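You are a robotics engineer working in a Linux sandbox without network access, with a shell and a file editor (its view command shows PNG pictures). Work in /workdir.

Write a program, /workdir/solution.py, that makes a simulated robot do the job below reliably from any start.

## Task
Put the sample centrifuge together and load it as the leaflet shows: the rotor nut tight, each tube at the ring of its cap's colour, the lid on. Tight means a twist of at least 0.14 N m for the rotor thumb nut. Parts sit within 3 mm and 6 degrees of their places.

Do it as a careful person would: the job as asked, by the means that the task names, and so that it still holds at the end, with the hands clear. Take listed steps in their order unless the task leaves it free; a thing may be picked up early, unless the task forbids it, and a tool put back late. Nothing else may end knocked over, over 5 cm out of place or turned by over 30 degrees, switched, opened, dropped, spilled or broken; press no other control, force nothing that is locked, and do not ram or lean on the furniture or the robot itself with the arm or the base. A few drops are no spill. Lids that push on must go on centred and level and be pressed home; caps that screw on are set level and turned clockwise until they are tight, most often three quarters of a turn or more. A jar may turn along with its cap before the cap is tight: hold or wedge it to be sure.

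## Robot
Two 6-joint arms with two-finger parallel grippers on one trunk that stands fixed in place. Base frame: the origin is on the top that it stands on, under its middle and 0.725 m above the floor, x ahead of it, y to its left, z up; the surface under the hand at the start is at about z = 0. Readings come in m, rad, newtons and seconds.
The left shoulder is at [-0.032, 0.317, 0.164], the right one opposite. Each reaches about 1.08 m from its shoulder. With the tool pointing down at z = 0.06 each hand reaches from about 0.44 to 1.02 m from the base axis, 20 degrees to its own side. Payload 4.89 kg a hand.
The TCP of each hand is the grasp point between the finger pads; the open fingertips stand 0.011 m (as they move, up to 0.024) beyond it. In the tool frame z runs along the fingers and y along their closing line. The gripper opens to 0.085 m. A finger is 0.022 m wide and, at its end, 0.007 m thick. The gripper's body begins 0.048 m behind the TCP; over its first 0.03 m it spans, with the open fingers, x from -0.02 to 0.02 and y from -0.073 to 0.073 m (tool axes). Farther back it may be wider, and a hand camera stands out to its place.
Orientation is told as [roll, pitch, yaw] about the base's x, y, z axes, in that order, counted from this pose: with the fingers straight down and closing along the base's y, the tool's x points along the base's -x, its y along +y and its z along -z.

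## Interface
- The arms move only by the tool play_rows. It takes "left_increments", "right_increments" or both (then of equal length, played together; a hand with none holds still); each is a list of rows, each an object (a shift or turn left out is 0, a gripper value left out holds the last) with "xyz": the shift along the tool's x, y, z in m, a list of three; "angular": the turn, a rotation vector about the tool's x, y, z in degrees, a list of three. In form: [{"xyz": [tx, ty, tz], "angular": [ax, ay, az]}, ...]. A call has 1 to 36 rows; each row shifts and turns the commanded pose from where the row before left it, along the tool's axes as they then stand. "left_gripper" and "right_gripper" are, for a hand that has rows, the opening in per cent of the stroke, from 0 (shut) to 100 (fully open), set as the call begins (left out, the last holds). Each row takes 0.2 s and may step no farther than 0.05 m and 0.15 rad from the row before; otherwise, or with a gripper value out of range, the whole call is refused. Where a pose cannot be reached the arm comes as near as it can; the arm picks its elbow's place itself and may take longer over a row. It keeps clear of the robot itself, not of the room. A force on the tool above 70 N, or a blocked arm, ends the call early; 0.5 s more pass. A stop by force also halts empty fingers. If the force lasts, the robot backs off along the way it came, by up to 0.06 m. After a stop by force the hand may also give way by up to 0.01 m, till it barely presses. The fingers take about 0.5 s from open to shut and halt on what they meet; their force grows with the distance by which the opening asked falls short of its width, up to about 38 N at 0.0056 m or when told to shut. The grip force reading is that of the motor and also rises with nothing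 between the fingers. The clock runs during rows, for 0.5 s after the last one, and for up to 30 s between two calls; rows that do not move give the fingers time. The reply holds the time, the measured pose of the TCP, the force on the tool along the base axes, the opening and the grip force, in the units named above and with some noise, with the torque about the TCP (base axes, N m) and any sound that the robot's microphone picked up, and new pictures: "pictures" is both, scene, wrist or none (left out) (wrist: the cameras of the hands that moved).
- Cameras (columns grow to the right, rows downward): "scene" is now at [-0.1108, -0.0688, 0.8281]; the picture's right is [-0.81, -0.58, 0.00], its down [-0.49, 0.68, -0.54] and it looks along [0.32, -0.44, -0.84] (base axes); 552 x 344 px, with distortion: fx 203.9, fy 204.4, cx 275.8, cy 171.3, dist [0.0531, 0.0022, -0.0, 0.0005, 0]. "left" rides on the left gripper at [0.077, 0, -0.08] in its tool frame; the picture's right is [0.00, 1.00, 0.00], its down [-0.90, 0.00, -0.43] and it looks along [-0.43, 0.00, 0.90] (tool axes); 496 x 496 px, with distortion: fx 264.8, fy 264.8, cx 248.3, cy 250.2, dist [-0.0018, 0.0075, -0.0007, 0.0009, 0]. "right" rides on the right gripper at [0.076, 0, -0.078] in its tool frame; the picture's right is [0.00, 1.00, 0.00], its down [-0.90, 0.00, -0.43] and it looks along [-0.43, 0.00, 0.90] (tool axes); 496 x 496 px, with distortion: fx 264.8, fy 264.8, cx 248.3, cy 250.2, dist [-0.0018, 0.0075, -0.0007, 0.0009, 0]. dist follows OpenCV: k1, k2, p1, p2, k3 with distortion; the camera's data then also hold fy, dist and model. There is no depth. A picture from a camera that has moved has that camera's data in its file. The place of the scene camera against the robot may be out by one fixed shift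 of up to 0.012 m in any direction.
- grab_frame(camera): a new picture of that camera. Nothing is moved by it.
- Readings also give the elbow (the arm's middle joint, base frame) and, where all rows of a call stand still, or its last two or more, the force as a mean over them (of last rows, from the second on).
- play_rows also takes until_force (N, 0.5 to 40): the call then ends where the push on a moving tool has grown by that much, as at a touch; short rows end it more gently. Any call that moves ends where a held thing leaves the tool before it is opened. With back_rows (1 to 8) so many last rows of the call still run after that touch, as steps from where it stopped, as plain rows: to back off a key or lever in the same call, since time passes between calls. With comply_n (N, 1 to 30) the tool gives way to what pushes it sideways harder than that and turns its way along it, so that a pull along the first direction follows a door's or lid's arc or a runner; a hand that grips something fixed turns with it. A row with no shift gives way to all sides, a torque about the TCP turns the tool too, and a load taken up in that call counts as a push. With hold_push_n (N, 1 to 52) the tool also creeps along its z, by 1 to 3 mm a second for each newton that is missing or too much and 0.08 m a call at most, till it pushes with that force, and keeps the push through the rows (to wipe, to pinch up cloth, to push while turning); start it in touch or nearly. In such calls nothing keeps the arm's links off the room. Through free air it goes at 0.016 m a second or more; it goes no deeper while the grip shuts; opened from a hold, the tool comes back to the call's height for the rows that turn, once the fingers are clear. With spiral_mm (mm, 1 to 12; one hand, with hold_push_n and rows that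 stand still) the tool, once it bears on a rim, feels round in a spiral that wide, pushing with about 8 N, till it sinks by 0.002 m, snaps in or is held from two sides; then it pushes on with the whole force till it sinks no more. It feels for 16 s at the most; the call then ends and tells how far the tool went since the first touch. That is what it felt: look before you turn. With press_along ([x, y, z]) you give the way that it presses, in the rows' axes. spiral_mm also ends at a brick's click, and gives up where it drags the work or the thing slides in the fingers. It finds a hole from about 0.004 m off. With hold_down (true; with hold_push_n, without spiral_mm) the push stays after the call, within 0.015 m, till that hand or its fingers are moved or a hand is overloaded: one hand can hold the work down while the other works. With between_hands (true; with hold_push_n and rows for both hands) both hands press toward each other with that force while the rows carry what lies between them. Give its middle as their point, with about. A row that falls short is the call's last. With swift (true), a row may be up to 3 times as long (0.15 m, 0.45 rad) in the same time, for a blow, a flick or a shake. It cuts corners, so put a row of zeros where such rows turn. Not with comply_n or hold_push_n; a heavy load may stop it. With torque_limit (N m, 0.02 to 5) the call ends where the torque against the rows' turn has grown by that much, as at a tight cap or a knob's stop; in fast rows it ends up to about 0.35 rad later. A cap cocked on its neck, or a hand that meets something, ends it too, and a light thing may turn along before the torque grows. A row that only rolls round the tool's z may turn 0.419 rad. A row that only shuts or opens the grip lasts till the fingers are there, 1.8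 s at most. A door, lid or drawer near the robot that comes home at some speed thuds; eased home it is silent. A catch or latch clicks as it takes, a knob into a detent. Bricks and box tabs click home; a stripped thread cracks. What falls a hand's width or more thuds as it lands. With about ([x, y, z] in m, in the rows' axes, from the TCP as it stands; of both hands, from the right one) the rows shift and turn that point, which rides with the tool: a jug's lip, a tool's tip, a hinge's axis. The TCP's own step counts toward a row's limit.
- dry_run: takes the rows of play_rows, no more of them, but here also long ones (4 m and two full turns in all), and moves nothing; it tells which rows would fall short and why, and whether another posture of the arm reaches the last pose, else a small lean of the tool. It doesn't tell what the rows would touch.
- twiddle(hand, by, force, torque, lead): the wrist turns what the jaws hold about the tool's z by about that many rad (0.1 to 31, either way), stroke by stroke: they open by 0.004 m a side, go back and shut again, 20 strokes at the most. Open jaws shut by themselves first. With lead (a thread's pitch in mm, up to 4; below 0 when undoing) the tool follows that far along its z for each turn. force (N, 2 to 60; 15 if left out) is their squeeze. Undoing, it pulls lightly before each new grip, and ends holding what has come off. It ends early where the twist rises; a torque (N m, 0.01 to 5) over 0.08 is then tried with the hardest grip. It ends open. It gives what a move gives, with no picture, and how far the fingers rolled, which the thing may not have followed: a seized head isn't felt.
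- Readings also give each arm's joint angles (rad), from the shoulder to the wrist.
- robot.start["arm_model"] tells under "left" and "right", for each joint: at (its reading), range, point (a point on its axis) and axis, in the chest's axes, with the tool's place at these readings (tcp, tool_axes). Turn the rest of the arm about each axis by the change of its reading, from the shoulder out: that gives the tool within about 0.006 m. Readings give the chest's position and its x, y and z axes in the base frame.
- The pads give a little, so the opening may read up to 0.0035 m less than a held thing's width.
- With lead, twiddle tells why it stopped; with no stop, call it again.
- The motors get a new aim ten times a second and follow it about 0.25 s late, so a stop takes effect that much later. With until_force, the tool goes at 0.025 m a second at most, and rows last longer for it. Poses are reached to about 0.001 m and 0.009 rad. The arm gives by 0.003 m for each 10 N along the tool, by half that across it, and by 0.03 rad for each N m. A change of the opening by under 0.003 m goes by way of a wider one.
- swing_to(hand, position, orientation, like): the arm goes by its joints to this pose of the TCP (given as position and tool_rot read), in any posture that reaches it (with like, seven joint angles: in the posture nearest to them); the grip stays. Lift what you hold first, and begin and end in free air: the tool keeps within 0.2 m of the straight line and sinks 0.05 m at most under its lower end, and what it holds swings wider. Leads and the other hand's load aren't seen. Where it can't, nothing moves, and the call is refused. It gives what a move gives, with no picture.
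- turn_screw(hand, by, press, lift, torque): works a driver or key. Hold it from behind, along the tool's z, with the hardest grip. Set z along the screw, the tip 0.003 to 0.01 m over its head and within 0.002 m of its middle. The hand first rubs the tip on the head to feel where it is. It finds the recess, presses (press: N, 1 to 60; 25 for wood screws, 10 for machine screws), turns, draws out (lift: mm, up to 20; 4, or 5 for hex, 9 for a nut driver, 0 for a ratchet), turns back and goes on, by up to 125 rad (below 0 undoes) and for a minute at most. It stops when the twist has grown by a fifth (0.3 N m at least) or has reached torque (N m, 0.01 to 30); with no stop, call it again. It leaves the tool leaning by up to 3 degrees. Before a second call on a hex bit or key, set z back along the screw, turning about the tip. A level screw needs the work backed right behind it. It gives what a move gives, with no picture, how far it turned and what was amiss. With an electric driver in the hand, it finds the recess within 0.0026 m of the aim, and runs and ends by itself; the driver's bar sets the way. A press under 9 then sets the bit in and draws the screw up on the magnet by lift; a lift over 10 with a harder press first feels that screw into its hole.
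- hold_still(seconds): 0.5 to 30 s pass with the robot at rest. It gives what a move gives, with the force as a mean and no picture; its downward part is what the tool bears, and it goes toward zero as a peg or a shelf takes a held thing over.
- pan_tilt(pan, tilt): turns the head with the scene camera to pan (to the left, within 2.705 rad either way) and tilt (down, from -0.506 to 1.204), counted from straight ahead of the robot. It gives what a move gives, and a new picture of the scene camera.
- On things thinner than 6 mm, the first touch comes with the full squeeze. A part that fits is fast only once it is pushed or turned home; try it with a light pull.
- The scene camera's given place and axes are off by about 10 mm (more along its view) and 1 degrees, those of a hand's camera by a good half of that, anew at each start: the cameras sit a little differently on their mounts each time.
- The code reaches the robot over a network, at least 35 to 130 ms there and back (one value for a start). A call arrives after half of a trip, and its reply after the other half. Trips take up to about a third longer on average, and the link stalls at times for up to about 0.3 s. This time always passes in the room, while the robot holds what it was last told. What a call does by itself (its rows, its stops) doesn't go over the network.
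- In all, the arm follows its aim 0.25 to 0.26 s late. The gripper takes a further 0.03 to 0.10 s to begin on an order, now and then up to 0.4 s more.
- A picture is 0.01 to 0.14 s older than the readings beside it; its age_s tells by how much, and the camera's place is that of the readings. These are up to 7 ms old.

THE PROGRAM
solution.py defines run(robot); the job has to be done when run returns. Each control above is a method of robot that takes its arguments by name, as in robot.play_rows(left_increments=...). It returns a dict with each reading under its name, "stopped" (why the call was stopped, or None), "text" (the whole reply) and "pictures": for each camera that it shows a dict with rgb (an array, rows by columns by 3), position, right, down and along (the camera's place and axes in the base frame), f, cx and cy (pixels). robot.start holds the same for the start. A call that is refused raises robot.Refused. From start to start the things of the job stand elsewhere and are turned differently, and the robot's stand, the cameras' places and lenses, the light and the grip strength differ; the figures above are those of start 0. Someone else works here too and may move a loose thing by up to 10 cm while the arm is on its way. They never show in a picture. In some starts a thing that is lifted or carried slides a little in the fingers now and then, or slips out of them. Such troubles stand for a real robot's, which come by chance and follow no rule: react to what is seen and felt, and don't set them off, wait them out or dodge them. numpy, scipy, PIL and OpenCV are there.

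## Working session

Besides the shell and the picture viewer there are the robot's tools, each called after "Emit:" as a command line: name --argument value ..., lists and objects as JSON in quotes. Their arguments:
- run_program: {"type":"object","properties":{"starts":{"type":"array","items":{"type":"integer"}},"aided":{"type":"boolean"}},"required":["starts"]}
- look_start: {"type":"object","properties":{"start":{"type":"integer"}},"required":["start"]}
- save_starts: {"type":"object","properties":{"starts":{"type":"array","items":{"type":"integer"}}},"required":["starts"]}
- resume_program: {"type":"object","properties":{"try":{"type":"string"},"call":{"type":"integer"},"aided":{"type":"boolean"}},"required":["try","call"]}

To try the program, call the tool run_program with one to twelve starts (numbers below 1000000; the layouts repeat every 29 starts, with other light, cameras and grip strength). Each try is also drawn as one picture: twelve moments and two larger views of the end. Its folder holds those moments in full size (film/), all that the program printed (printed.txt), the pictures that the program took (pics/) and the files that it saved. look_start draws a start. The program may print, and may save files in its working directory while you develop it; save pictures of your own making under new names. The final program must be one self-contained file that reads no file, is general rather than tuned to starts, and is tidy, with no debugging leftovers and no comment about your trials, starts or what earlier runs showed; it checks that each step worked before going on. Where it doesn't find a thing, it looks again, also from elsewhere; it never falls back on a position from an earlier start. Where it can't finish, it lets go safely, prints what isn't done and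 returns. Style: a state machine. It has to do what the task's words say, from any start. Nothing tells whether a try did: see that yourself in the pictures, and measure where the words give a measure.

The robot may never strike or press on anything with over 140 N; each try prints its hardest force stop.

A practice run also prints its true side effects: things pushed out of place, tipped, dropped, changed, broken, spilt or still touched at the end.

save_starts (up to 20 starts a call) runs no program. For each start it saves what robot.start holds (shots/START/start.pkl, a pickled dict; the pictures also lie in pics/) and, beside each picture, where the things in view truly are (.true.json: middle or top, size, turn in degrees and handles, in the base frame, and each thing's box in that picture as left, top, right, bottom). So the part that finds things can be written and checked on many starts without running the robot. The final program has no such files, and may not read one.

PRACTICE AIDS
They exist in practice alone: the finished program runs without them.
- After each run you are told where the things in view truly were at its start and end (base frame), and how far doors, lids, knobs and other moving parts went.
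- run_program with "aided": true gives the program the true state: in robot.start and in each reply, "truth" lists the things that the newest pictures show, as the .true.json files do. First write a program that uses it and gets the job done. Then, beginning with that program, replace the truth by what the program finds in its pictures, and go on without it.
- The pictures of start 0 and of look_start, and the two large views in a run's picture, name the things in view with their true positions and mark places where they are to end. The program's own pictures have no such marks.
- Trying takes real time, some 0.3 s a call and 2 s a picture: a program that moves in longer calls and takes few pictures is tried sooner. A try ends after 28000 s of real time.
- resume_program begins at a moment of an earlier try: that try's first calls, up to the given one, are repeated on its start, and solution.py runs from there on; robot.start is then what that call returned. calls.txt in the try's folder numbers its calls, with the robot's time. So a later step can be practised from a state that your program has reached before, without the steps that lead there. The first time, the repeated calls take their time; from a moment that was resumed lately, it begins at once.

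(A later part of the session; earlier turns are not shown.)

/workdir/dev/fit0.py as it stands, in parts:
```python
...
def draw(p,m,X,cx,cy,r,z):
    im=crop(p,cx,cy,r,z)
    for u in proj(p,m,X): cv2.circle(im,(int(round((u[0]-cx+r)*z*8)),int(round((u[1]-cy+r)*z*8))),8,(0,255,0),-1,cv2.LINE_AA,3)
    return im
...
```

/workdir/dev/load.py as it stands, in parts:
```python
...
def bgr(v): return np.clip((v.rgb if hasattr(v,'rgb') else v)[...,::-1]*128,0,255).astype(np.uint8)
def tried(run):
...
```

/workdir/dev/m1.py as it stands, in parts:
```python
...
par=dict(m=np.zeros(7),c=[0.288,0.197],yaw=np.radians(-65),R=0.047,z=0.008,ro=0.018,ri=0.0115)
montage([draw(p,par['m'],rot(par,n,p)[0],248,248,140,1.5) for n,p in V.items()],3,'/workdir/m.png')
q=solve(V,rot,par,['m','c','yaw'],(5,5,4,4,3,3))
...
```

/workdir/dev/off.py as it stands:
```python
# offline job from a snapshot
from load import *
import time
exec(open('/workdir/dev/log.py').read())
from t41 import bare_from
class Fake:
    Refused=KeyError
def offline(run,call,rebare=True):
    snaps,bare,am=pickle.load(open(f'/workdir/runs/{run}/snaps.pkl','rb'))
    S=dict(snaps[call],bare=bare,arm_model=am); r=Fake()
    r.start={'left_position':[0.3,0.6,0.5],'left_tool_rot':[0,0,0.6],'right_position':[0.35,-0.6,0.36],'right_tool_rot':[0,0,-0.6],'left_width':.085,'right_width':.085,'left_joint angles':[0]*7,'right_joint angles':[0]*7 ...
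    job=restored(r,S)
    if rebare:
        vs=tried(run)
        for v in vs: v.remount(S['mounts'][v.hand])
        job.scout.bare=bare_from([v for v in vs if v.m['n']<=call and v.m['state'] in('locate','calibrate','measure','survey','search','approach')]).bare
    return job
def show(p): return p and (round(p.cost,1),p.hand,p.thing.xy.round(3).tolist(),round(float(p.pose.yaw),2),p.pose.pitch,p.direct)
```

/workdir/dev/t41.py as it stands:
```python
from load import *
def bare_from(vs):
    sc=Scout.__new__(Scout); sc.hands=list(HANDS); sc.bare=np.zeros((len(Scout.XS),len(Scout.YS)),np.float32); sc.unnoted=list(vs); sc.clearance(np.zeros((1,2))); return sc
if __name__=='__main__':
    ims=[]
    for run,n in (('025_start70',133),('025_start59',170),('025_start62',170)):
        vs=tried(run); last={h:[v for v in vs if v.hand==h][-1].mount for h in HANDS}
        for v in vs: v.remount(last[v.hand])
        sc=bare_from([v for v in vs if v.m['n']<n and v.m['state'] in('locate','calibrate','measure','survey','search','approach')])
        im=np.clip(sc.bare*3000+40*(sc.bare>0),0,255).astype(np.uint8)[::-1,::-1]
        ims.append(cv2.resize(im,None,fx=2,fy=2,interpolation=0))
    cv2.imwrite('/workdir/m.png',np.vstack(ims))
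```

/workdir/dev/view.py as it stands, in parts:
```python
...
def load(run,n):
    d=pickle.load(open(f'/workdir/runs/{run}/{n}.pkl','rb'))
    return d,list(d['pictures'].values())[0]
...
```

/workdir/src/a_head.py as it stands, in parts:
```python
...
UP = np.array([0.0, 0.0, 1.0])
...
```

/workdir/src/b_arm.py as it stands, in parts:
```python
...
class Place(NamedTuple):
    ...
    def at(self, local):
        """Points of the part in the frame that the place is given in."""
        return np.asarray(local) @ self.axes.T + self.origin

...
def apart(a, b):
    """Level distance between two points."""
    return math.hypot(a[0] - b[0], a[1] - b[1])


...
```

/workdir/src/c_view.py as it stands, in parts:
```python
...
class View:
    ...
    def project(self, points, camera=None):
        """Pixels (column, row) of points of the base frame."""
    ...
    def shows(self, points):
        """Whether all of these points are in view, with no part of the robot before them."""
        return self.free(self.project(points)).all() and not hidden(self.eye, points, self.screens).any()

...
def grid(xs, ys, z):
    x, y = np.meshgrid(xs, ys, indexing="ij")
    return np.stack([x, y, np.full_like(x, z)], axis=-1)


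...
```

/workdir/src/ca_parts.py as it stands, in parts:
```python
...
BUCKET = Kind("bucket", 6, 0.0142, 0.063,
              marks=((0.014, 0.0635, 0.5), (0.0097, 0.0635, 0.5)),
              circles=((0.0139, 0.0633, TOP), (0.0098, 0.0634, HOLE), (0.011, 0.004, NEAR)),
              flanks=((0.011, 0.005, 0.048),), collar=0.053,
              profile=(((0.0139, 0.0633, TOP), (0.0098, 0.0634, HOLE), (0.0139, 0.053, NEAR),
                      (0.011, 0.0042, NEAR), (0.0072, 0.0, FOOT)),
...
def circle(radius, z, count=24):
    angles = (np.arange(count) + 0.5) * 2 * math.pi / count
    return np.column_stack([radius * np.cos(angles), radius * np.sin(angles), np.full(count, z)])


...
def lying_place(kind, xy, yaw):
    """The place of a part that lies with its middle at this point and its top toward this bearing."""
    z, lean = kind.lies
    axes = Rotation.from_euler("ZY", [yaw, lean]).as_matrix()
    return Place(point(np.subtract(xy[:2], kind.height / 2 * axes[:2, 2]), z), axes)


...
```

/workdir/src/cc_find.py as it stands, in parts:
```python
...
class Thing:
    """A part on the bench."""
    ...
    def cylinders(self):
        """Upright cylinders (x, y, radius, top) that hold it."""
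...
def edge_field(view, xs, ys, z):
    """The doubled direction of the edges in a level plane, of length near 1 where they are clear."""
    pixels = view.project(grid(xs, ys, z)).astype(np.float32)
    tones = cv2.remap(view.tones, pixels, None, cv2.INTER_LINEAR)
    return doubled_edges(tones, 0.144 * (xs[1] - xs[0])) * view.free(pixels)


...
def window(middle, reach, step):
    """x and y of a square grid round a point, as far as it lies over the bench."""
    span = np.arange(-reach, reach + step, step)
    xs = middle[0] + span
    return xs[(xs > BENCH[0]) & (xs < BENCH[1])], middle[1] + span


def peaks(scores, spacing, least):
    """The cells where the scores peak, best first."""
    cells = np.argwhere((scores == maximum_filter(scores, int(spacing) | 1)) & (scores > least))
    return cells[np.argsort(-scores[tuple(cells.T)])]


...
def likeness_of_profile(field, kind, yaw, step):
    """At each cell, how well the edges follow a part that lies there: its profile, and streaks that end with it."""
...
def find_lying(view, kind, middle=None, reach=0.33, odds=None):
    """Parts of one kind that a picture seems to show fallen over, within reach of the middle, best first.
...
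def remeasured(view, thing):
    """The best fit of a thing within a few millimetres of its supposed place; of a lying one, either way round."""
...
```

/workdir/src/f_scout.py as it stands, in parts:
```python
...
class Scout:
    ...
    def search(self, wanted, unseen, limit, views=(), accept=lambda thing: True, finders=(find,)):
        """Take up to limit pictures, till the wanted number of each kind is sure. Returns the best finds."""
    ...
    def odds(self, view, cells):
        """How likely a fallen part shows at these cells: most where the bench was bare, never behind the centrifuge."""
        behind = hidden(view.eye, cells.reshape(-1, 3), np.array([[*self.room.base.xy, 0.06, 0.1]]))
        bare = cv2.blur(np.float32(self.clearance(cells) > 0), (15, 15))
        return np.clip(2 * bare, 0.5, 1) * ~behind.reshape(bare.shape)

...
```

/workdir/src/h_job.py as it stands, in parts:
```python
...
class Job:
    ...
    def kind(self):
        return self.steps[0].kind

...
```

```bash
cd /workdir/dev; grep -v '^    #' ../runs/055_start244/log.txt | grep -A6 'TROUBLE the right arm did not' | cut -c1-200; cat > t80.py <<'E'
from off import *
run='055_start244'
vs=tried(run)
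job=offline(run,380)
true=lying_place(BUCKET,(0.4462,-0.0773),1.76)
crops=[]
for v in vs:
    if v.m['n']>146 and v.m['n']<380 and v.m['state'] in('search','inspect'):
        c=true.at(0.03*UP); u=v.project(c[None])[0]
        if not v.shows(c[None]): print(v.m['n'],v.m['state'],'not shown',v.eye); continue
        a=[round(t.score,2) for t in find_lying(v,BUCKET,odds=job.scout.odds) if apart(t.xy,c)<0.012]
        b=[round(t.score,2) for t in find_lying(v,BUCKET,c,0.1) if apart(t.xy,c)<0.012]
        r=remeasured(v,Thing(BUCKET,true,1))
        xs,ys=window(c,0.02,0.0014); o=job.scout.odds(v,grid(xs,ys,0.0))
        print(v.m['n'],v.m['state'],v.eye,a,b,round(r.match,2),round(r.shown,2),'odds',o[14,14])
        im=cv2.resize(cv2.getRectSubPix(bgr(v),(110,110),tuple(map(float,u))),None,fx=2,fy=2); cv2.putText(im,str(v.m['n']),(3,15),0,0.5,(0,255,255),1); crops.append(im)
while len(crops)%6: crops.append(0*crops[0])
cv2.imwrite('/workdir/m.png',np.vstack([np.hstack(crops[i:i+6]) for i in range(0,len(crops),6)]))
E
python3 t80.py
```

```text
  TROUBLE the right arm did not arrive: stopped in row 17 (right hand): the held thing left the tool; the commanded pose is now the measured one
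RECOVER [bucket 2] #146 t=493 cpu=53
SEARCH [bucket 2] #147 t=494 cpu=53
  cands [(0.4837, 0.0776, np.False_, 2.39), (0.4622, -0.0946, np.False_, 1.55), (0.5027, -0.4136, np.False_, 1.01), (0.3336, -0.4934, np.False_, 0.91), (0.4276, -0.1571, 1.09, 1.02)]
CHOOSE [bucket 2] #158 t=535 cpu=73
  plan 1.53 right [0.4837 0.0776]  0.89 0.0 True
APPROACH [bucket 2] #158 t=535 cpu=74
149 search [ 0.4173 -0.1539  0.3888] [] [] 0.74 1.0 odds 1.0
153 search [ 0.3752 -0.3011  0.3881] [0.51] [0.52] 0.6 1.0 odds 1.0
156 search [ 0.3193 -0.0536  0.3905] [] [] 0.63 1.0 odds 0.0
158 search [0.4208 0.0558 0.3892] [0.52] [0.54] 0.69 1.0 odds 1.0
186 search [ 0.4235 -0.1435  0.3883] [] [0.38] 0.65 1.0 odds 1.0
190 search [ 0.4768 -0.3017  0.3902] [] [0.38] 0.68 1.0 odds 1.0
192 search [ 0.3221 -0.0444  0.3897] [] [] 0.47 1.0 odds 0.0
196 search [ 0.3566 -0.2417  0.3875] [0.54] [0.54] 0.66 1.0 odds 1.0
198 search [0.4195 0.0468 0.3903] [] [0.42] 0.64 1.0 odds 1.0
278 inspect [ 0.3903 -0.296   0.2258] [0.31] [0.29] 0.68 0.72 odds 1.0
282 inspect [ 0.3858 -0.1754  0.2376] [] [] 0.66 0.6 odds 1.0
284 search [ 0.4762 -0.1993  0.3919] [] [0.3] 0.59 1.0 odds 1.0
288 search [ 0.3555 -0.1385  0.3869] [0.47] [0.44] 0.53 1.0 odds 1.0
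292 search [ 0.2598 -0.2376  0.392 ] [0.45] [0.45] 0.55 1.0 odds 1.0
296 search [ 0.461  -0.0601  0.3917] [] [0.25] 0.69 1.0 odds 1.0
300 search [ 0.3169 -0.3514  0.3889] [] [0.5] 0.7 1.0 odds 1.0
302 inspect not shown [ 0.3601 -0.3987  0.2231]
304 inspect not shown [ 0.4027 -0.2884  0.2356]
307 search [ 0.4756 -0.2031  0.3872] [] [0.33] 0.63 1.0 odds 1.0
311 search [ 0.3231 -0.143   0.3925] [0.36] [0.53] 0.62 1.0 odds 1.0
315 search [ 0.3863 -0.2567  0.3889] [] [] 0.72 1.0 odds 1.0
319 search [ 0.4637 -0.0638  0.3881] [0.56] [0.57] 0.68 1.0 odds 1.0
323 search not shown [ 0.1605 -0.1608  0.3935]
327 inspect not shown [ 0.2727 -0.3674  0.2455]
330 inspect not shown [ 0.27   -0.3698  0.275 ]
335 search [ 0.3193 -0.3524  0.391 ] [0.43, 0.28] [0.44, 0.32] 0.53 1.0 odds 1.0
337 search [0.283  0.2417 0.3905] [] [] 0.63 0.63 odds 0.0
339 search [ 0.3271 -0.1458  0.3877] [] [] 0.6 1.0 odds 1.0
341 search not shown [0.4191 0.4476 0.3898]
343 search [0.1672 0.0055 0.3915] [] [] 0.41 1.0 odds 0.0
347 search [ 0.476  -0.0989  0.3917] [0.48] [0.59] 0.73 1.0 odds 1.0
349 search not shown [0.2809 0.4643 0.3884]
351 search not shown [ 0.2185 -0.4521  0.3903]
353 search not shown [0.1591 0.5643 0.3884]
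356 search not shown [0.1606 0.1414 0.3906]
359 inspect not shown [0.2514 0.8897 0.2389]
361 inspect not shown [0.1725 0.8929 0.2217]
363 search [ 0.4268 -0.1457  0.3883] [0.62] [0.56] 0.59 1.0 odds 1.0
366 search [0.3743 0.0045 0.3934] [0.62] [0.62] 0.76 1.0 odds 1.0
370 search [ 0.2817 -0.1394  0.3881] [] [] 0.39 1.0 odds 0.0
374 search [0.4759 0.0988 0.3866] [0.56] [0.55] 0.6 1.0 odds 1.0
376 search [0.2746 0.0966 0.3881] [] [] 0.33 1.0 odds 0.0
378 inspect [ 0.5321 -0.0531  0.2038] [0.34] [0.36] 0.91 1.0 odds 1.0
```

View /workdir/m.png

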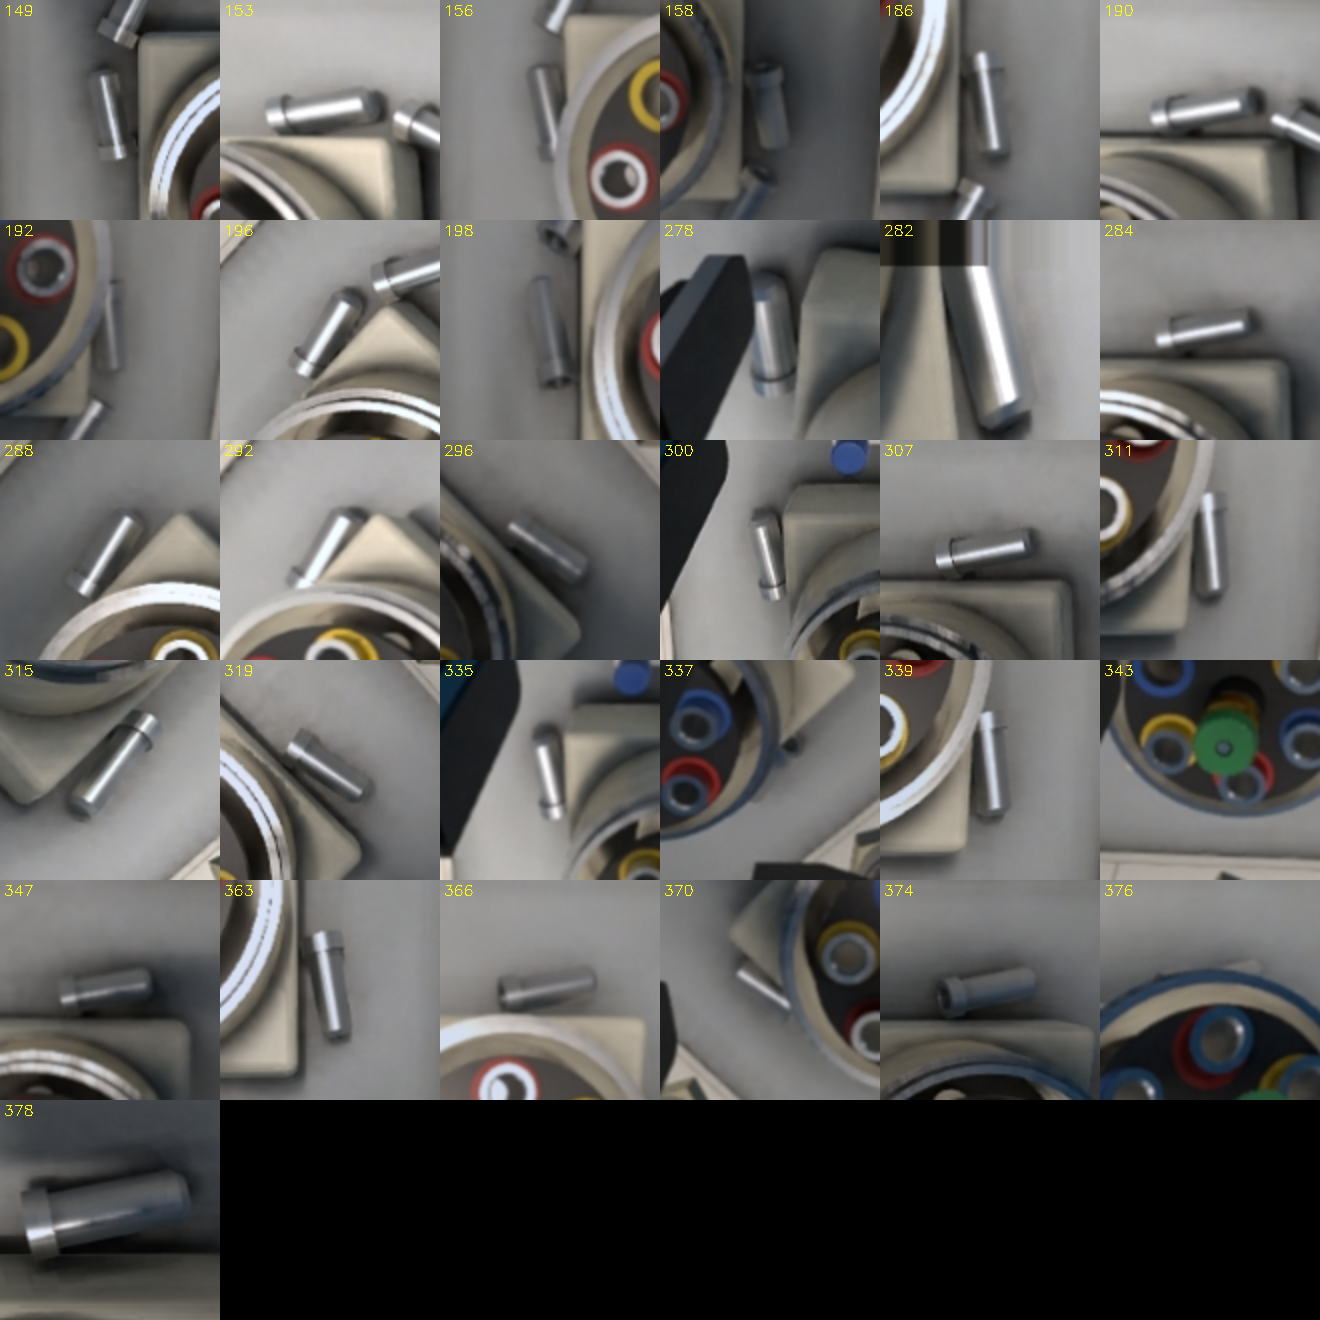

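```bash
cd /workdir/dev; cat > t81.py <<'E'
from off import *
run='055_start244'
vs={v.m['n']:v for v in tried(run)}
job=offline(run,282)
true=lying_place(BUCKET,(0.4462,-0.0773),1.76); c=true.at(0.0315*UP)
ims=[]
for n in (149,284,296,315):
    view=vs[n]; kind=BUCKET; step=0.0014
    xs, ys = window(view.eye, 0.33 + kind.height / 2, step)
    field = edge_field(view, xs, ys, kind.radius)
    best, yaws = np.zeros((2, len(xs), len(ys)), np.float32)
    for yaw in np.radians(np.arange(0, 360, 7.5)):
        scores = likeness_of_profile(field, kind, yaw, step)
        best, yaws = np.maximum(best, scores), np.where(scores > best, yaw, yaws)
    o=job.scout.odds(view, grid(xs, ys, 0.0)); raw=best.copy(); best*=o
    im=bgr(view).copy()
    for k,(i,j) in enumerate(peaks(best,15,0.25)[:30]):
        place = lying_place(kind, (xs[i], ys[j]), yaws[i, j]); t0=time.time()
        seen = remeasured(view, Thing(kind, place, 1))
        hit=apart((xs[i],ys[j]),c)<0.015
        if k<10 or hit: print(n,k,round(xs[i],3),round(ys[j],3),'raw %.2f odds %.2f match %.2f'%(raw[i,j],o[i,j],seen.match),'HIT' if hit else '', 't %.2f'%(time.time()-t0))
        if k<10: draw(view,kind,place,im)
    ims.append(im)
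cv2.imwrite('/workdir/m.png',np.vstack([np.hstack(ims[:2]),np.hstack(ims[2:])]))
E
python3 t81.py; cat ../src/cb_fit.py ../src/c_view.py
```

```text
149 0 0.397 -0.135 raw 0.80 odds 1.00 match 0.47  t 0.17
149 1 0.428 -0.157 raw 0.68 odds 1.00 match 0.76  t 0.16
149 2 0.537 0.12 raw 0.57 odds 1.00 match 0.41  t 0.18
149 3 0.416 -0.098 raw 0.57 odds 1.00 match 0.49  t 0.16
149 4 0.455 0.133 raw 0.57 odds 1.00 match 0.44  t 0.17
149 5 0.253 -0.177 raw 0.56 odds 1.00 match 0.40  t 0.18
149 6 0.484 0.087 raw 0.54 odds 1.00 match 0.45  t 0.16
149 7 0.539 0.087 raw 0.52 odds 1.00 match 0.39  t 0.18
149 8 0.355 -0.196 raw 0.51 odds 1.00 match 0.55  t 0.19
149 9 0.294 -0.178 raw 0.51 odds 1.00 match 0.28  t 0.19
149 19 0.442 -0.077 raw 0.46 odds 1.00 match 0.78 HIT t 0.16
284 0 0.351 -0.313 raw 0.69 odds 1.00 match 0.39  t 0.20
284 1 0.407 -0.093 raw 0.69 odds 1.00 match 0.39  t 0.18
284 2 0.35 -0.193 raw 0.68 odds 1.00 match 0.45  t 0.18
284 3 0.348 -0.205 raw 0.67 odds 1.00 match 0.46  t 0.18
284 4 0.388 -0.134 raw 0.59 odds 1.00 match 0.41  t 0.18
284 5 0.287 -0.194 raw 0.56 odds 1.00 match 0.32  t 0.15
284 6 0.437 -0.093 raw 0.56 odds 1.00 match 0.37  t 0.18
284 7 0.292 -0.181 raw 0.56 odds 1.00 match 0.33  t 0.15
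284 8 0.341 -0.258 raw 0.55 odds 1.00 match 0.39  t 0.18
284 9 0.435 -0.299 raw 0.54 odds 1.00 match 0.36  t 0.16
284 18 0.451 -0.072 raw 0.50 odds 1.00 match 0.47 HIT t 0.19
296 0 0.352 -0.202 raw 0.66 odds 1.00 match 0.49  t 0.23
296 1 0.342 -0.273 raw 0.59 odds 1.00 match 0.31  t 0.17
296 2 0.251 -0.179 raw 0.59 odds 1.00 match 0.37  t 0.17
296 3 0.564 0.092 raw 0.59 odds 1.00 match 0.23  t 0.16
296 4 0.333 -0.325 raw 0.58 odds 1.00 match 0.38  t 0.20
296 5 0.328 -0.364 raw 0.56 odds 1.00 match 0.41  t 0.20
296 6 0.328 -0.276 raw 0.53 odds 1.00 match 0.30  t 0.18
296 7 0.462 0.201 raw 0.52 odds 1.00 match 0.27  t 0.15
296 8 0.346 -0.321 raw 0.52 odds 1.00 match 0.31  t 0.17
296 9 0.29 -0.192 raw 0.51 odds 1.00 match 0.28  t 0.15
296 21 0.45 -0.076 raw 0.44 odds 1.00 match 0.45 HIT t 0.10
315 0 0.242 -0.092 raw 0.61 odds 1.00 match 0.40  t 0.13
315 1 0.435 -0.092 raw 0.60 odds 1.00 match 0.40  t 0.12
315 2 0.292 -0.186 raw 0.58 odds 1.00 match 0.28  t 0.11
315 3 0.119 -0.323 raw 0.57 odds 1.00 match 0.32  t 0.11
315 4 0.103 -0.398 raw 0.55 odds 1.00 match 0.34  t 0.11
315 5 0.397 -0.127 raw 0.55 odds 1.00 match 0.40  t 0.10
315 6 0.256 -0.158 raw 0.54 odds 1.00 match 0.30  t 0.13
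315 7 0.491 -0.086 raw 0.53 odds 1.00 match 0.35  t 0.12
315 8 0.378 -0.191 raw 0.52 odds 1.00 match 0.29  t 0.10
315 9 0.084 -0.331 raw 0.52 odds 1.00 match 0.26  t 0.11


# ---------------------------------------------------------------- measuring by edges

PAD_EDGES = np.array([[(0.0107, 0.0450, 0.0081), (0.0107, 0.0485, 0.0081)],
                      [(0.0080, 0.0425, 0.0105), (-0.005, 0.0425, 0.0105)],
                      [(-0.0107, 0.04265, 0.003), (-0.0107, 0.04265, -0.022)]])     # of an open finger, tool frame


class Fit(NamedTuple):
    place: Place
    mount: np.ndarray
    match: float        # share of the outline in view that lies on edges of the pictures
    shown: float        # share of the outline that is in view
    hits: int           # how many points of the outline lie on edges


def nearest_edges(view, camera, points, tangents, reach):
    """For points of an outline: the edge pixel across each, the normal there, and whether that edge is clear."""
    pixels = view.project(points, camera)
    along = view.project(points + 1e-4 * tangents, camera) - pixels
    normals = along[:, ::-1] * (-1, 1) / (np.linalg.norm(along, axis=1, keepdims=True) + 1e-9)
    steps = np.arange(-reach - 1.5, reach + 1.6, 0.25)
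    across = (pixels[:, None] + steps[:, None] * normals[:, None]).astype(np.float32)
    colours = cv2.remap(view.tones, across[..., 0], across[..., 1], cv2.INTER_LINEAR)
    slopes, steps = np.linalg.norm(colours[:, 8:] - colours[:, :-8], axis=2), steps[4:-4]
    before, here, after = slopes[:, :-4], slopes[:, 2:-2], slopes[:, 4:]
    crests = np.where((here >= before) & (here >= after), here * (1 - 0.6 * (steps[2:-2] / reach) ** 2), 0)
    best = (np.arange(len(points)), crests.argmax(axis=1))
    bend = np.minimum(before[best] - 2 * here[best] + after[best], -1e-9)
    offsets = steps[2:-2][best[1]] + np.clip(0.25 * (before[best] - after[best]) / bend, -0.25, 0.25)
    return pixels + offsets[:, None] * normals, normals, crests[best] > 0.03


def support(view, kind, place, changes):
    """For each of many changes of a place, how well the picture's edges run along the part's outline."""
    points, tangents = outline(kind, (view.eye - place.origin) @ place.axes)
    if not len(points):
        return np.zeros(len(changes))
    turns, pivot = Rotation.from_rotvec(changes[:, 3:]).inv().as_matrix(), kind.hold * UP
    pixels, ahead = (view.project(place.at((local - pivot) @ turns + pivot + changes[:, None, :3])).astype(np.float32)
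                     for local in (points, points + 1e-3 * tangents))
    angle = 2 * np.arctan2(*np.moveaxis(ahead - pixels, -1, 0))
    real, imaginary = (cv2.remap(part, pixels, None, cv2.INTER_LINEAR) for part in view.edges)
    return (real * np.cos(angle) - imaginary * np.sin(angle)).mean(axis=1)


def likely_fits(view, kind, place, changes, slack):
    """The fits that start from the most promising of these changes of a place."""
    scores = support(view, kind, place, changes)
    scale = np.where(np.greater(slack, 0), slack, 1.0)
    for _ in range(5):
        change = changes[scores.argmax()]
        scores[np.abs((changes - change) / scale).max(axis=1) < 1.2] = -1
        yield fit([view], kind, place.changed(change, kind.hold), slack, reaches=(3, 2, 1.5))


def pad_outline(view):
    """Points and tangents of the edges of the wide open fingers."""
    starts, ends = view.tool.at(np.vstack([PAD_EDGES, PAD_EDGES * (1, -1, 1)]).swapaxes(0, 1))
    tangents = (ends - starts) / np.linalg.norm(ends - starts, axis=1, keepdims=True)
    return np.vstack(np.linspace(starts, ends, 10)), np.tile(tangents, (10, 1))


def fit(views, kind, place, slack, mount_slack=None, reaches=(4, 2.5, 1.5), above=-1.0):
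    """Fit a part's outline, as far as it is above the given z, to pictures.

    slack tells how far the place may be off, in shifts along and turns about the part's axes.
    With mount_slack, the mount of the camera that took all the pictures is fitted too, also by the open fingers.
    """
    slack = np.concatenate([slack, np.zeros(6) if mount_slack is None else mount_slack])
    free = np.flatnonzero(slack)

    def model(values):
        change = np.zeros(12)
        change[free] = values * slack[free]
        return place.changed(change[:6], kind.hold), [view.mount + change[6:] for view in views]

    def misses(values, matches):
        guess, mounts = model(values)
        return np.concatenate([
            ((views[index].project(guess.at(points) if on_part else points, views[index].given.changed(mounts[index]))
              - pixels) * normals).sum(1) for index, on_part, points, pixels, normals in matches])

    values = np.zeros(len(free))
    for reach in reaches:
        guess, mounts = model(values)
        matches, shown = [], []
        for index, view in enumerate(views):
            camera = view.given.changed(mounts[index])
            points, tangents = outline(kind, (camera.origin - guess.origin) @ guess.axes)
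            if not len(points):
                return Fit(guess, mounts[0], 0.0, 0.0, 0)
            high = guess.at(points)[:, 2] > above
            pixels, normals, found = nearest_edges(view, camera, guess.at(points), tangents @ guess.axes.T, reach)
            seen = view.free(view.project(guess.at(points), camera))
            found &= seen & high
            matches.append((index, True, points[found], pixels[found], normals[found]))
            shown.extend(seen[high])
            if mount_slack is not None:
                points, tangents = pad_outline(view)
                pixels, normals, found = nearest_edges(view, camera, points, tangents, reach)
                matches.append((index, False, points[found], pixels[found], normals[found]))
        for _ in range(4 if len(free) else 0):
            miss = misses(values, matches)
            slopes = np.column_stack([(misses(values + 1e-3 * unit, matches) - miss) / 1e-3
                                      for unit in np.eye(len(free))])
            weights = 1 / ((reach / 4) ** 2 + miss ** 2)
            values = values - np.linalg.solve(slopes.T * weights @ slopes + np.eye(len(free)),
                                              slopes.T * weights @ miss + values)
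    guess, mounts = model(values)
    hits = np.count_nonzero(np.abs(misses(values, [match for match in matches if match[1]])) < 0.7)
    return Fit(guess, mounts[0], hits / max(sum(shown), 1), float(np.mean(shown)), hits)

# ---------------------------------------------------------------- pictures

def camera_of(picture):
    """The place that a picture gives for its camera."""
    u, _, vt = np.linalg.svd(np.column_stack([picture[k] for k in ("right", "down", "along")]))
    return Place(np.array(picture["position"], float), u @ vt)


def doubled_edges(tones, faint):
    """Twice the direction across the edges of a picture, as two parts of a vector that is near 1 at clear edges."""
    along_columns, along_rows = (cv2.Sobel(tones, cv2.CV_32F, *order, scale=1 / 8) for order in ((1, 0), (0, 1)))
    real, imaginary = (along_columns ** 2 - along_rows ** 2).sum(2), (2 * along_columns * along_rows).sum(2)
    return np.array([real, imaginary]) / (np.hypot(real, imaginary) + faint)


def derived(method):
    """A property for a large image that is worked out on demand and kept for the last few views only."""
    return property(functools.lru_cache(maxsize=6)(method))


class View:
    """A picture and its camera. mount is the camera's shift and turn from its given place."""

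    def __init__(self, picture, given, mount=(0.0,) * 6, tool=None, opening=STROKE, hand=None, screens=NO_BALLS):
        self.picture, self.given, self.tool = picture, given, tool
        self.opening, self.hand, self.screens = opening, hand, screens
        self.remount(np.array(mount))

    def remount(self, mount):
        self.mount = mount
        self.eye, self.axes = self.given.changed(mount)
        self.open_to_view = self.without_gripper()

    @derived
    def rgb(self):
        """The picture without its colour cast, the plain grey of the bench being about 1."""
        rgb = np.asarray(self.picture["rgb"], np.float32)
        pixels = rgb[::4, ::4].reshape(-1, 3)
        high, low = pixels.max(1), pixels.min(1)
        grey = pixels[(high > 50) & (high < 250) & (low > 0.68 * high)]
        if len(grey) < 100:
            return rgb / 128
        level = grey.mean(1, keepdims=True)
        return (rgb / (np.median(grey / level, axis=0) * np.median(level))).astype(np.float32)

    @derived
    def tones(self):
        return cv2.GaussianBlur(np.sqrt(self.rgb + 0.05), (0, 0), 0.7)

    @derived
    def edges(self):
        return [cv2.GaussianBlur(part * self.open_to_view, (0, 0), 1.2) for part in doubled_edges(self.tones, 2e-4)]

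    def without_gripper(self):
        """Mask of the pixels that the hand's own fingers leave free."""
        mask = np.ones(np.shape(self.picture["rgb"])[:2], np.uint8)
        mask[:4] = 0
        if self.tool is not None:
            origin, axes = self.tool
            half = self.opening / 2
            tip = TIP - 0.0125 * max(0.0, (self.opening - 0.03) / 0.055) ** 2
            pad = [(0.0115, half - 0.0005, tip + 0.001), (0.0115, half + 0.009, tip + 0.001),
                   (0.0115, half - 0.0005, tip - 0.04), (0.014, half + 0.024, tip - 0.04)]
            knuckle = [(0.02, half - 0.002, tip - 0.042), (0.02, half + 0.028, tip - 0.042),
                       (0.02, 0.0, -0.06), (0.02, 0.08, -0.06)]
            palm = [(0.02, 0.0, -0.046), (0.02, 0.03, -0.046), (0.03, 0.0, -0.09), (0.03, 0.05, -0.09)]
            for part, side in itertools.product((pad, knuckle, palm), (1, -1)):
                corners = np.vstack([np.multiply(part, (x, side, 1)) for x in (1, -1)])
                pixels = self.project(corners @ axes.T + origin).astype(np.int32)
                cv2.fillConvexPoly(mask, cv2.convexHull(pixels), 0)
        return cv2.erode(mask, np.ones((5, 5), np.uint8), borderValue=0)

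    def project(self, points, camera=None):
        """Pixels (column, row) of points of the base frame."""
        eye, axes = camera or (self.eye, self.axes)
        local = (points - eye) @ axes
        depth = np.maximum(local[..., 2], 0.2 * np.hypot(local[..., 0], local[..., 1]) + 1e-6)
        x, y = local[..., 0] / depth, local[..., 1] / depth
        picture = self.picture
        k1, k2, p1, p2, k3 = picture.get("dist", np.zeros(5))
        r2 = np.minimum(x * x + y * y, 4.0)
        gain = 1 + r2 * (k1 + r2 * (k2 + r2 * k3))
        column = picture["f"] * (x * gain + 2 * p1 * x * y + p2 * (r2 + 2 * x * x))
        row = picture.get("fy", picture["f"]) * (y * gain + p1 * (r2 + 2 * y * y) + 2 * p2 * x * y)
        return np.stack([column + picture["cx"], row + picture["cy"]], axis=-1)

    def ground(self, pixel, z):
        """The point at height z that a pixel shows, neglecting the slight distortion."""
        picture = self.picture
        ray = self.axes @ [(pixel[0] - picture["cx"]) / picture["f"],
                           (pixel[1] - picture["cy"]) / picture["f"], 1.0]
        return self.eye + ray * (z - self.eye[2]) / min(ray[2], -1e-3)

    def free(self, pixels):
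        """Whether these pixels lie in the picture and clear of the fingers."""
        rows, columns = self.open_to_view.shape
        column = np.clip(np.rint(pixels[..., 0]), 0, columns - 1).astype(int)
        row = np.clip(np.rint(pixels[..., 1]), 0, rows - 1).astype(int)
        return self.open_to_view[row, column] > 0

    def shows(self, points):
        """Whether all of these points are in view, with no part of the robot before them."""
        return self.free(self.project(points)).all() and not hidden(self.eye, points, self.screens).any()

    def roughness(self, points):
        """The strength of the picture's edges at a two-dimensional array of points."""
        pixels = self.project(points).astype(np.float32)
        left, right, above, below = (cv2.remap(self.tones, pixels + np.float32(step), None, cv2.INTER_LINEAR)
                                     for step in ((-1.5, 0), (1.5, 0), (0, -1.5), (0, 1.5)))
        return np.sqrt(((right - left) ** 2 + (below - above) ** 2).sum(-1))

    def colours(self, points):
        """Colours at a two-dimensional array of points, and whether each is in view."""
        pixels = self.project(points).astype(np.float32)
        return cv2.remap(self.rgb, pixels[..., 0], pixels[..., 1], cv2.INTER_LINEAR), self.free(pixels)


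def grid(xs, ys, z):
    x, y = np.meshgrid(xs, ys, indexing="ij")
    return np.stack([x, y, np.full_like(x, z)], axis=-1)


def wall_foot(views, points, axis):
    """The coordinate at which long runs of the walls' blue begin along the rows of this grid, or None."""
    starts = []
    for view in views:
        rgb, seen = view.colours(points)
        blue = seen & (rgb[..., 0] < 0.4 * rgb[..., 2]) & (rgb[..., 2] > 0.12)
        long_run = np.lib.stride_tricks.sliding_window_view(blue, 14, axis=1).all(axis=2)
        found = np.sort(long_run.argmax(axis=1)[long_run.any(axis=1)])
        if len(found) >= 8:
            starts.append(found[5])
    return points[0, median_low(starts), axis] if starts else None
```

View /workdir/m.png

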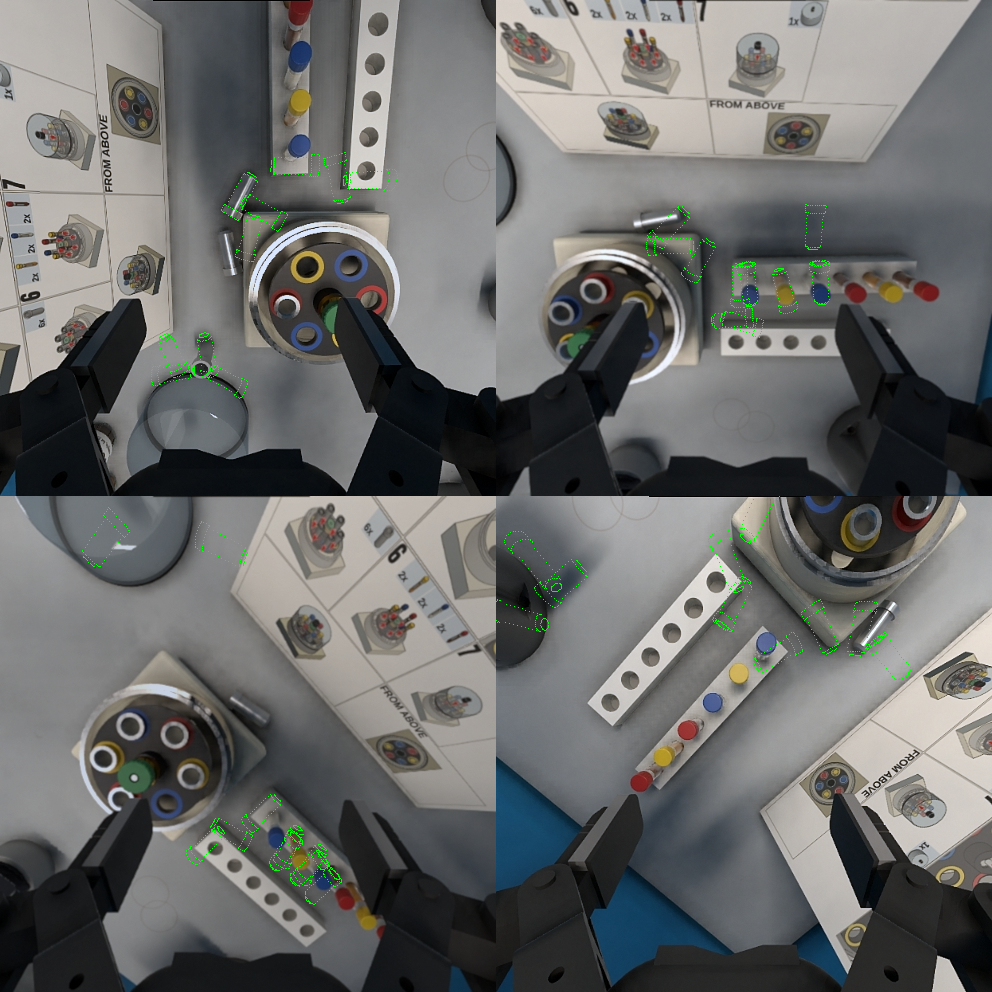

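```bash
cd /workdir/dev; cat t41.py | head -20; cat > t82.py <<'E'
from off import *
ims=[]
for run in sys.argv[1:]:
    snaps,bare,am=pickle.load(open(f'/workdir/runs/{run}/snaps.pkl','rb'))
    k=[n for n,s in snaps.items() if s['state']=='approach'][0]; job=offline(run,k,False)
    im=cv2.applyColorMap(np.clip(bare.astype(int)*8,0,255).astype(np.uint8),cv2.COLORMAP_JET); im[bare==0]=0
    im=cv2.resize(im,None,fx=2,fy=2,interpolation=0)
    for t in [job.room.base,*job.room.things]:
        for x,y,r,top in t.cylinders(): cv2.circle(im,(int((y+1.2)/0.0015),int((x+0.06)/0.0015)),int(r/0.0015),(255,255,255),1)
    ims.append(im[::-1,::-1])
cv2.imwrite('/workdir/m.png',np.vstack(ims))
E
python3 t82.py 055_start244 055_start243 054_start243
```

```text
from load import *
def bare_from(vs):
    sc=Scout.__new__(Scout); sc.hands=list(HANDS); sc.bare=np.zeros((len(Scout.XS),len(Scout.YS)),np.float32); sc.unnoted=list(vs); sc.clearance(np.zeros((1,2))); return sc
if __name__=='__main__':
    ims=[]
    for run,n in (('025_start70',133),('025_start59',170),('025_start62',170)):
        vs=tried(run); last={h:[v for v in vs if v.hand==h][-1].mount for h in HANDS}
        for v in vs: v.remount(last[v.hand])
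        sc=bare_from([v for v in vs if v.m['n']<n and v.m['state'] in('locate','calibrate','measure','survey','search','approach')])
        im=np.clip(sc.bare*3000+40*(sc.bare>0),0,255).astype(np.uint8)[::-1,::-1]
        ims.append(cv2.resize(im,None,fx=2,fy=2,interpolation=0))
    cv2.imwrite('/workdir/m.png',np.vstack(ims))
```

View /workdir/m.png

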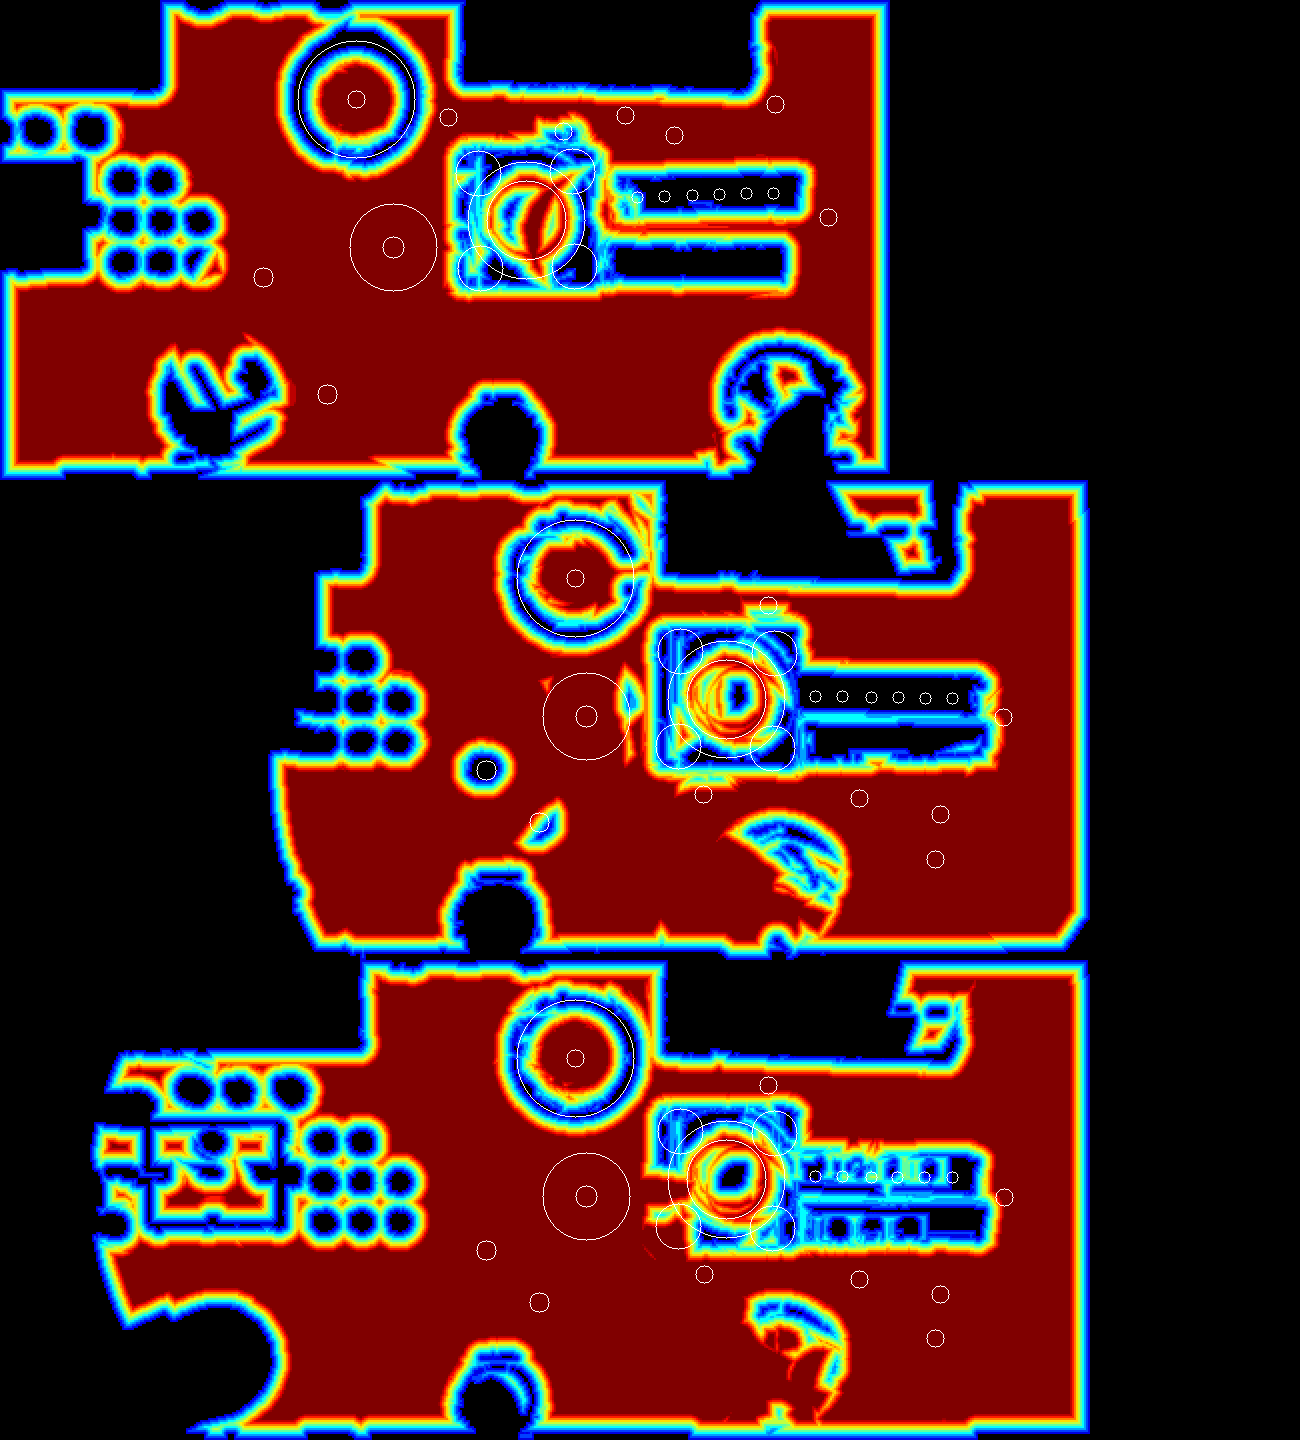

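```bash
cd /workdir; python3 - <<'E'
import glob,re,os,collections
n=0; C=collections.Counter(); starts=collections.defaultdict(list)
for d in sorted(glob.glob('runs/0*')):
    f=d+'/log.txt'
    if not os.path.exists(f): continue
    L=open(f).read().split('\n')
    if not any(l.startswith('CHOOSE [rotor]') for l in L) or any('DROPPED' in l for l in L): continue
    n+=1; step=''
    for l in L:
        m=re.match(r'([A-Z_]+) \[(.*?)\]',l)
        if m: state,step=m.groups()
        if l.startswith('    #') and 'left the tool' in l:
            C[step.split()[0]]+=1; starts[d[5:]].append(f'{step}/{state}/'+re.search(r'row (\d+)',l).group(1)+' z'+re.search(r'p\[.*?([-\d.]+)\s*\]',l).group(1))
print(n,C)
for k,v in starts.items(): print(k,v)
E
ls shots | wc -l; python3 - <<'E'
import json,glob
f=glob.glob('/workdir/shots/1015/pics/*scene*.true.json')[0]
print([ (t.get('name')) for t in (json.load(open(f)) if isinstance(json.load(open(f)),list) else json.load(open(f))['things'])])
E
```

```text
103 Counter({'bucket': 14, 'washer': 3, 'rotor': 2, 'nut': 1, 'tube': 1})
025_start70 ['bucket 1/GRIP/6 z0.1412']
026_start76 ['rotor/GRIP/6 z0.1038']
026_start88 ['washer/GRIP/6 z0.0973']
027_start86 ['rotor/CARRY/7 z0.2503']
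031_start80 ['bucket 5/GRIP/6 z0.1233']
032_start123 ['nut/SET_DOWN/3 z0.0764']
045_start200 ['bucket 4/CARRY/7 z0.2311']
045_start205 ['bucket 5/CARRY/20 z0.2359', 'bucket 5/SET_DOWN/31 z0.2142']
045_start207 ['bucket 4/GRIP/6 z0.1411']
049_start206 ['washer/GRIP/6 z0.0947']
050_start215 ['bucket 3/CARRY/7 z0.3001']
050_start217 ['washer/CARRY/7 z0.2529']
050_start219 ['bucket 1/GRIP/6 z0.1423']
052_start228 ['bucket 6/CARRY/8 z0.3003']
052_start229 ['bucket 6/GRIP/6 z0.141']
054_start243 ['tube 5/GRIP/9 z0.2089']
054_start246 ['bucket 5/CARRY/8 z0.2101']
055_start243 ['bucket 1/CARRY/11 z0.3', 'bucket 4/GRIP/6 z0.1435']
055_start244 ['bucket 2/CARRY/17 z0.3015']
70
['rotor', 'clamp washer', 'steel bucket', 'red capped tube', 'steel bucket', 'blue capped tube', 'steel bucket', 'yellow capped tube', 'steel bucket', 'red capped tube', 'steel bucket', 'blue capped tube', 'steel bucket', 'yellow capped tube', 'dome lid', 'rotor thumb nut']
```

```bash
cd /workdir/dev; cat > t83.py <<'E'
from off import *
ims={}
for d in sorted(glob.glob('/workdir/runs/05[0-4]_*')):
    run=os.path.basename(d); L=int(run.split('start')[1])%29
    snaps,bare,am=pickle.load(open(d+'/snaps.pkl','rb'))
    k=[n for n,s in snaps.items() if s['state']=='approach'][0]; S=snaps[k]
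    tubes=np.array([t[1][0][:2] for t in S['things'] if t[0]=='tube']); c=tubes.mean(0)
    im=cv2.applyColorMap(np.clip(bare.astype(int)*8,0,255).astype(np.uint8),cv2.COLORMAP_JET); im[bare==0]=0
    for x,y in tubes: cv2.circle(im,(int((y+1.2)/0.003),int((x+0.06)/0.003)),3,(255,255,255),1)
    im=cv2.getRectSubPix(im,(120,100),((c[1]+1.2)/0.003,(c[0]+0.06)/0.003)); im=cv2.resize(im,None,fx=1.7,fy=1.7)[::-1,::-1].copy()
    cv2.putText(im,str(L),(3,15),0,0.5,(255,255,255),2); ims[L]=im
ims=[ims[k] for k in sorted(ims)]
while len(ims)%6: ims.append(0*ims[0])
cv2.imwrite('/workdir/m.png',np.vstack([np.hstack(ims[i:i+6]) for i in range(0,len(ims),6)]))
E
python3 t83.py
```

```text
(no output)
```

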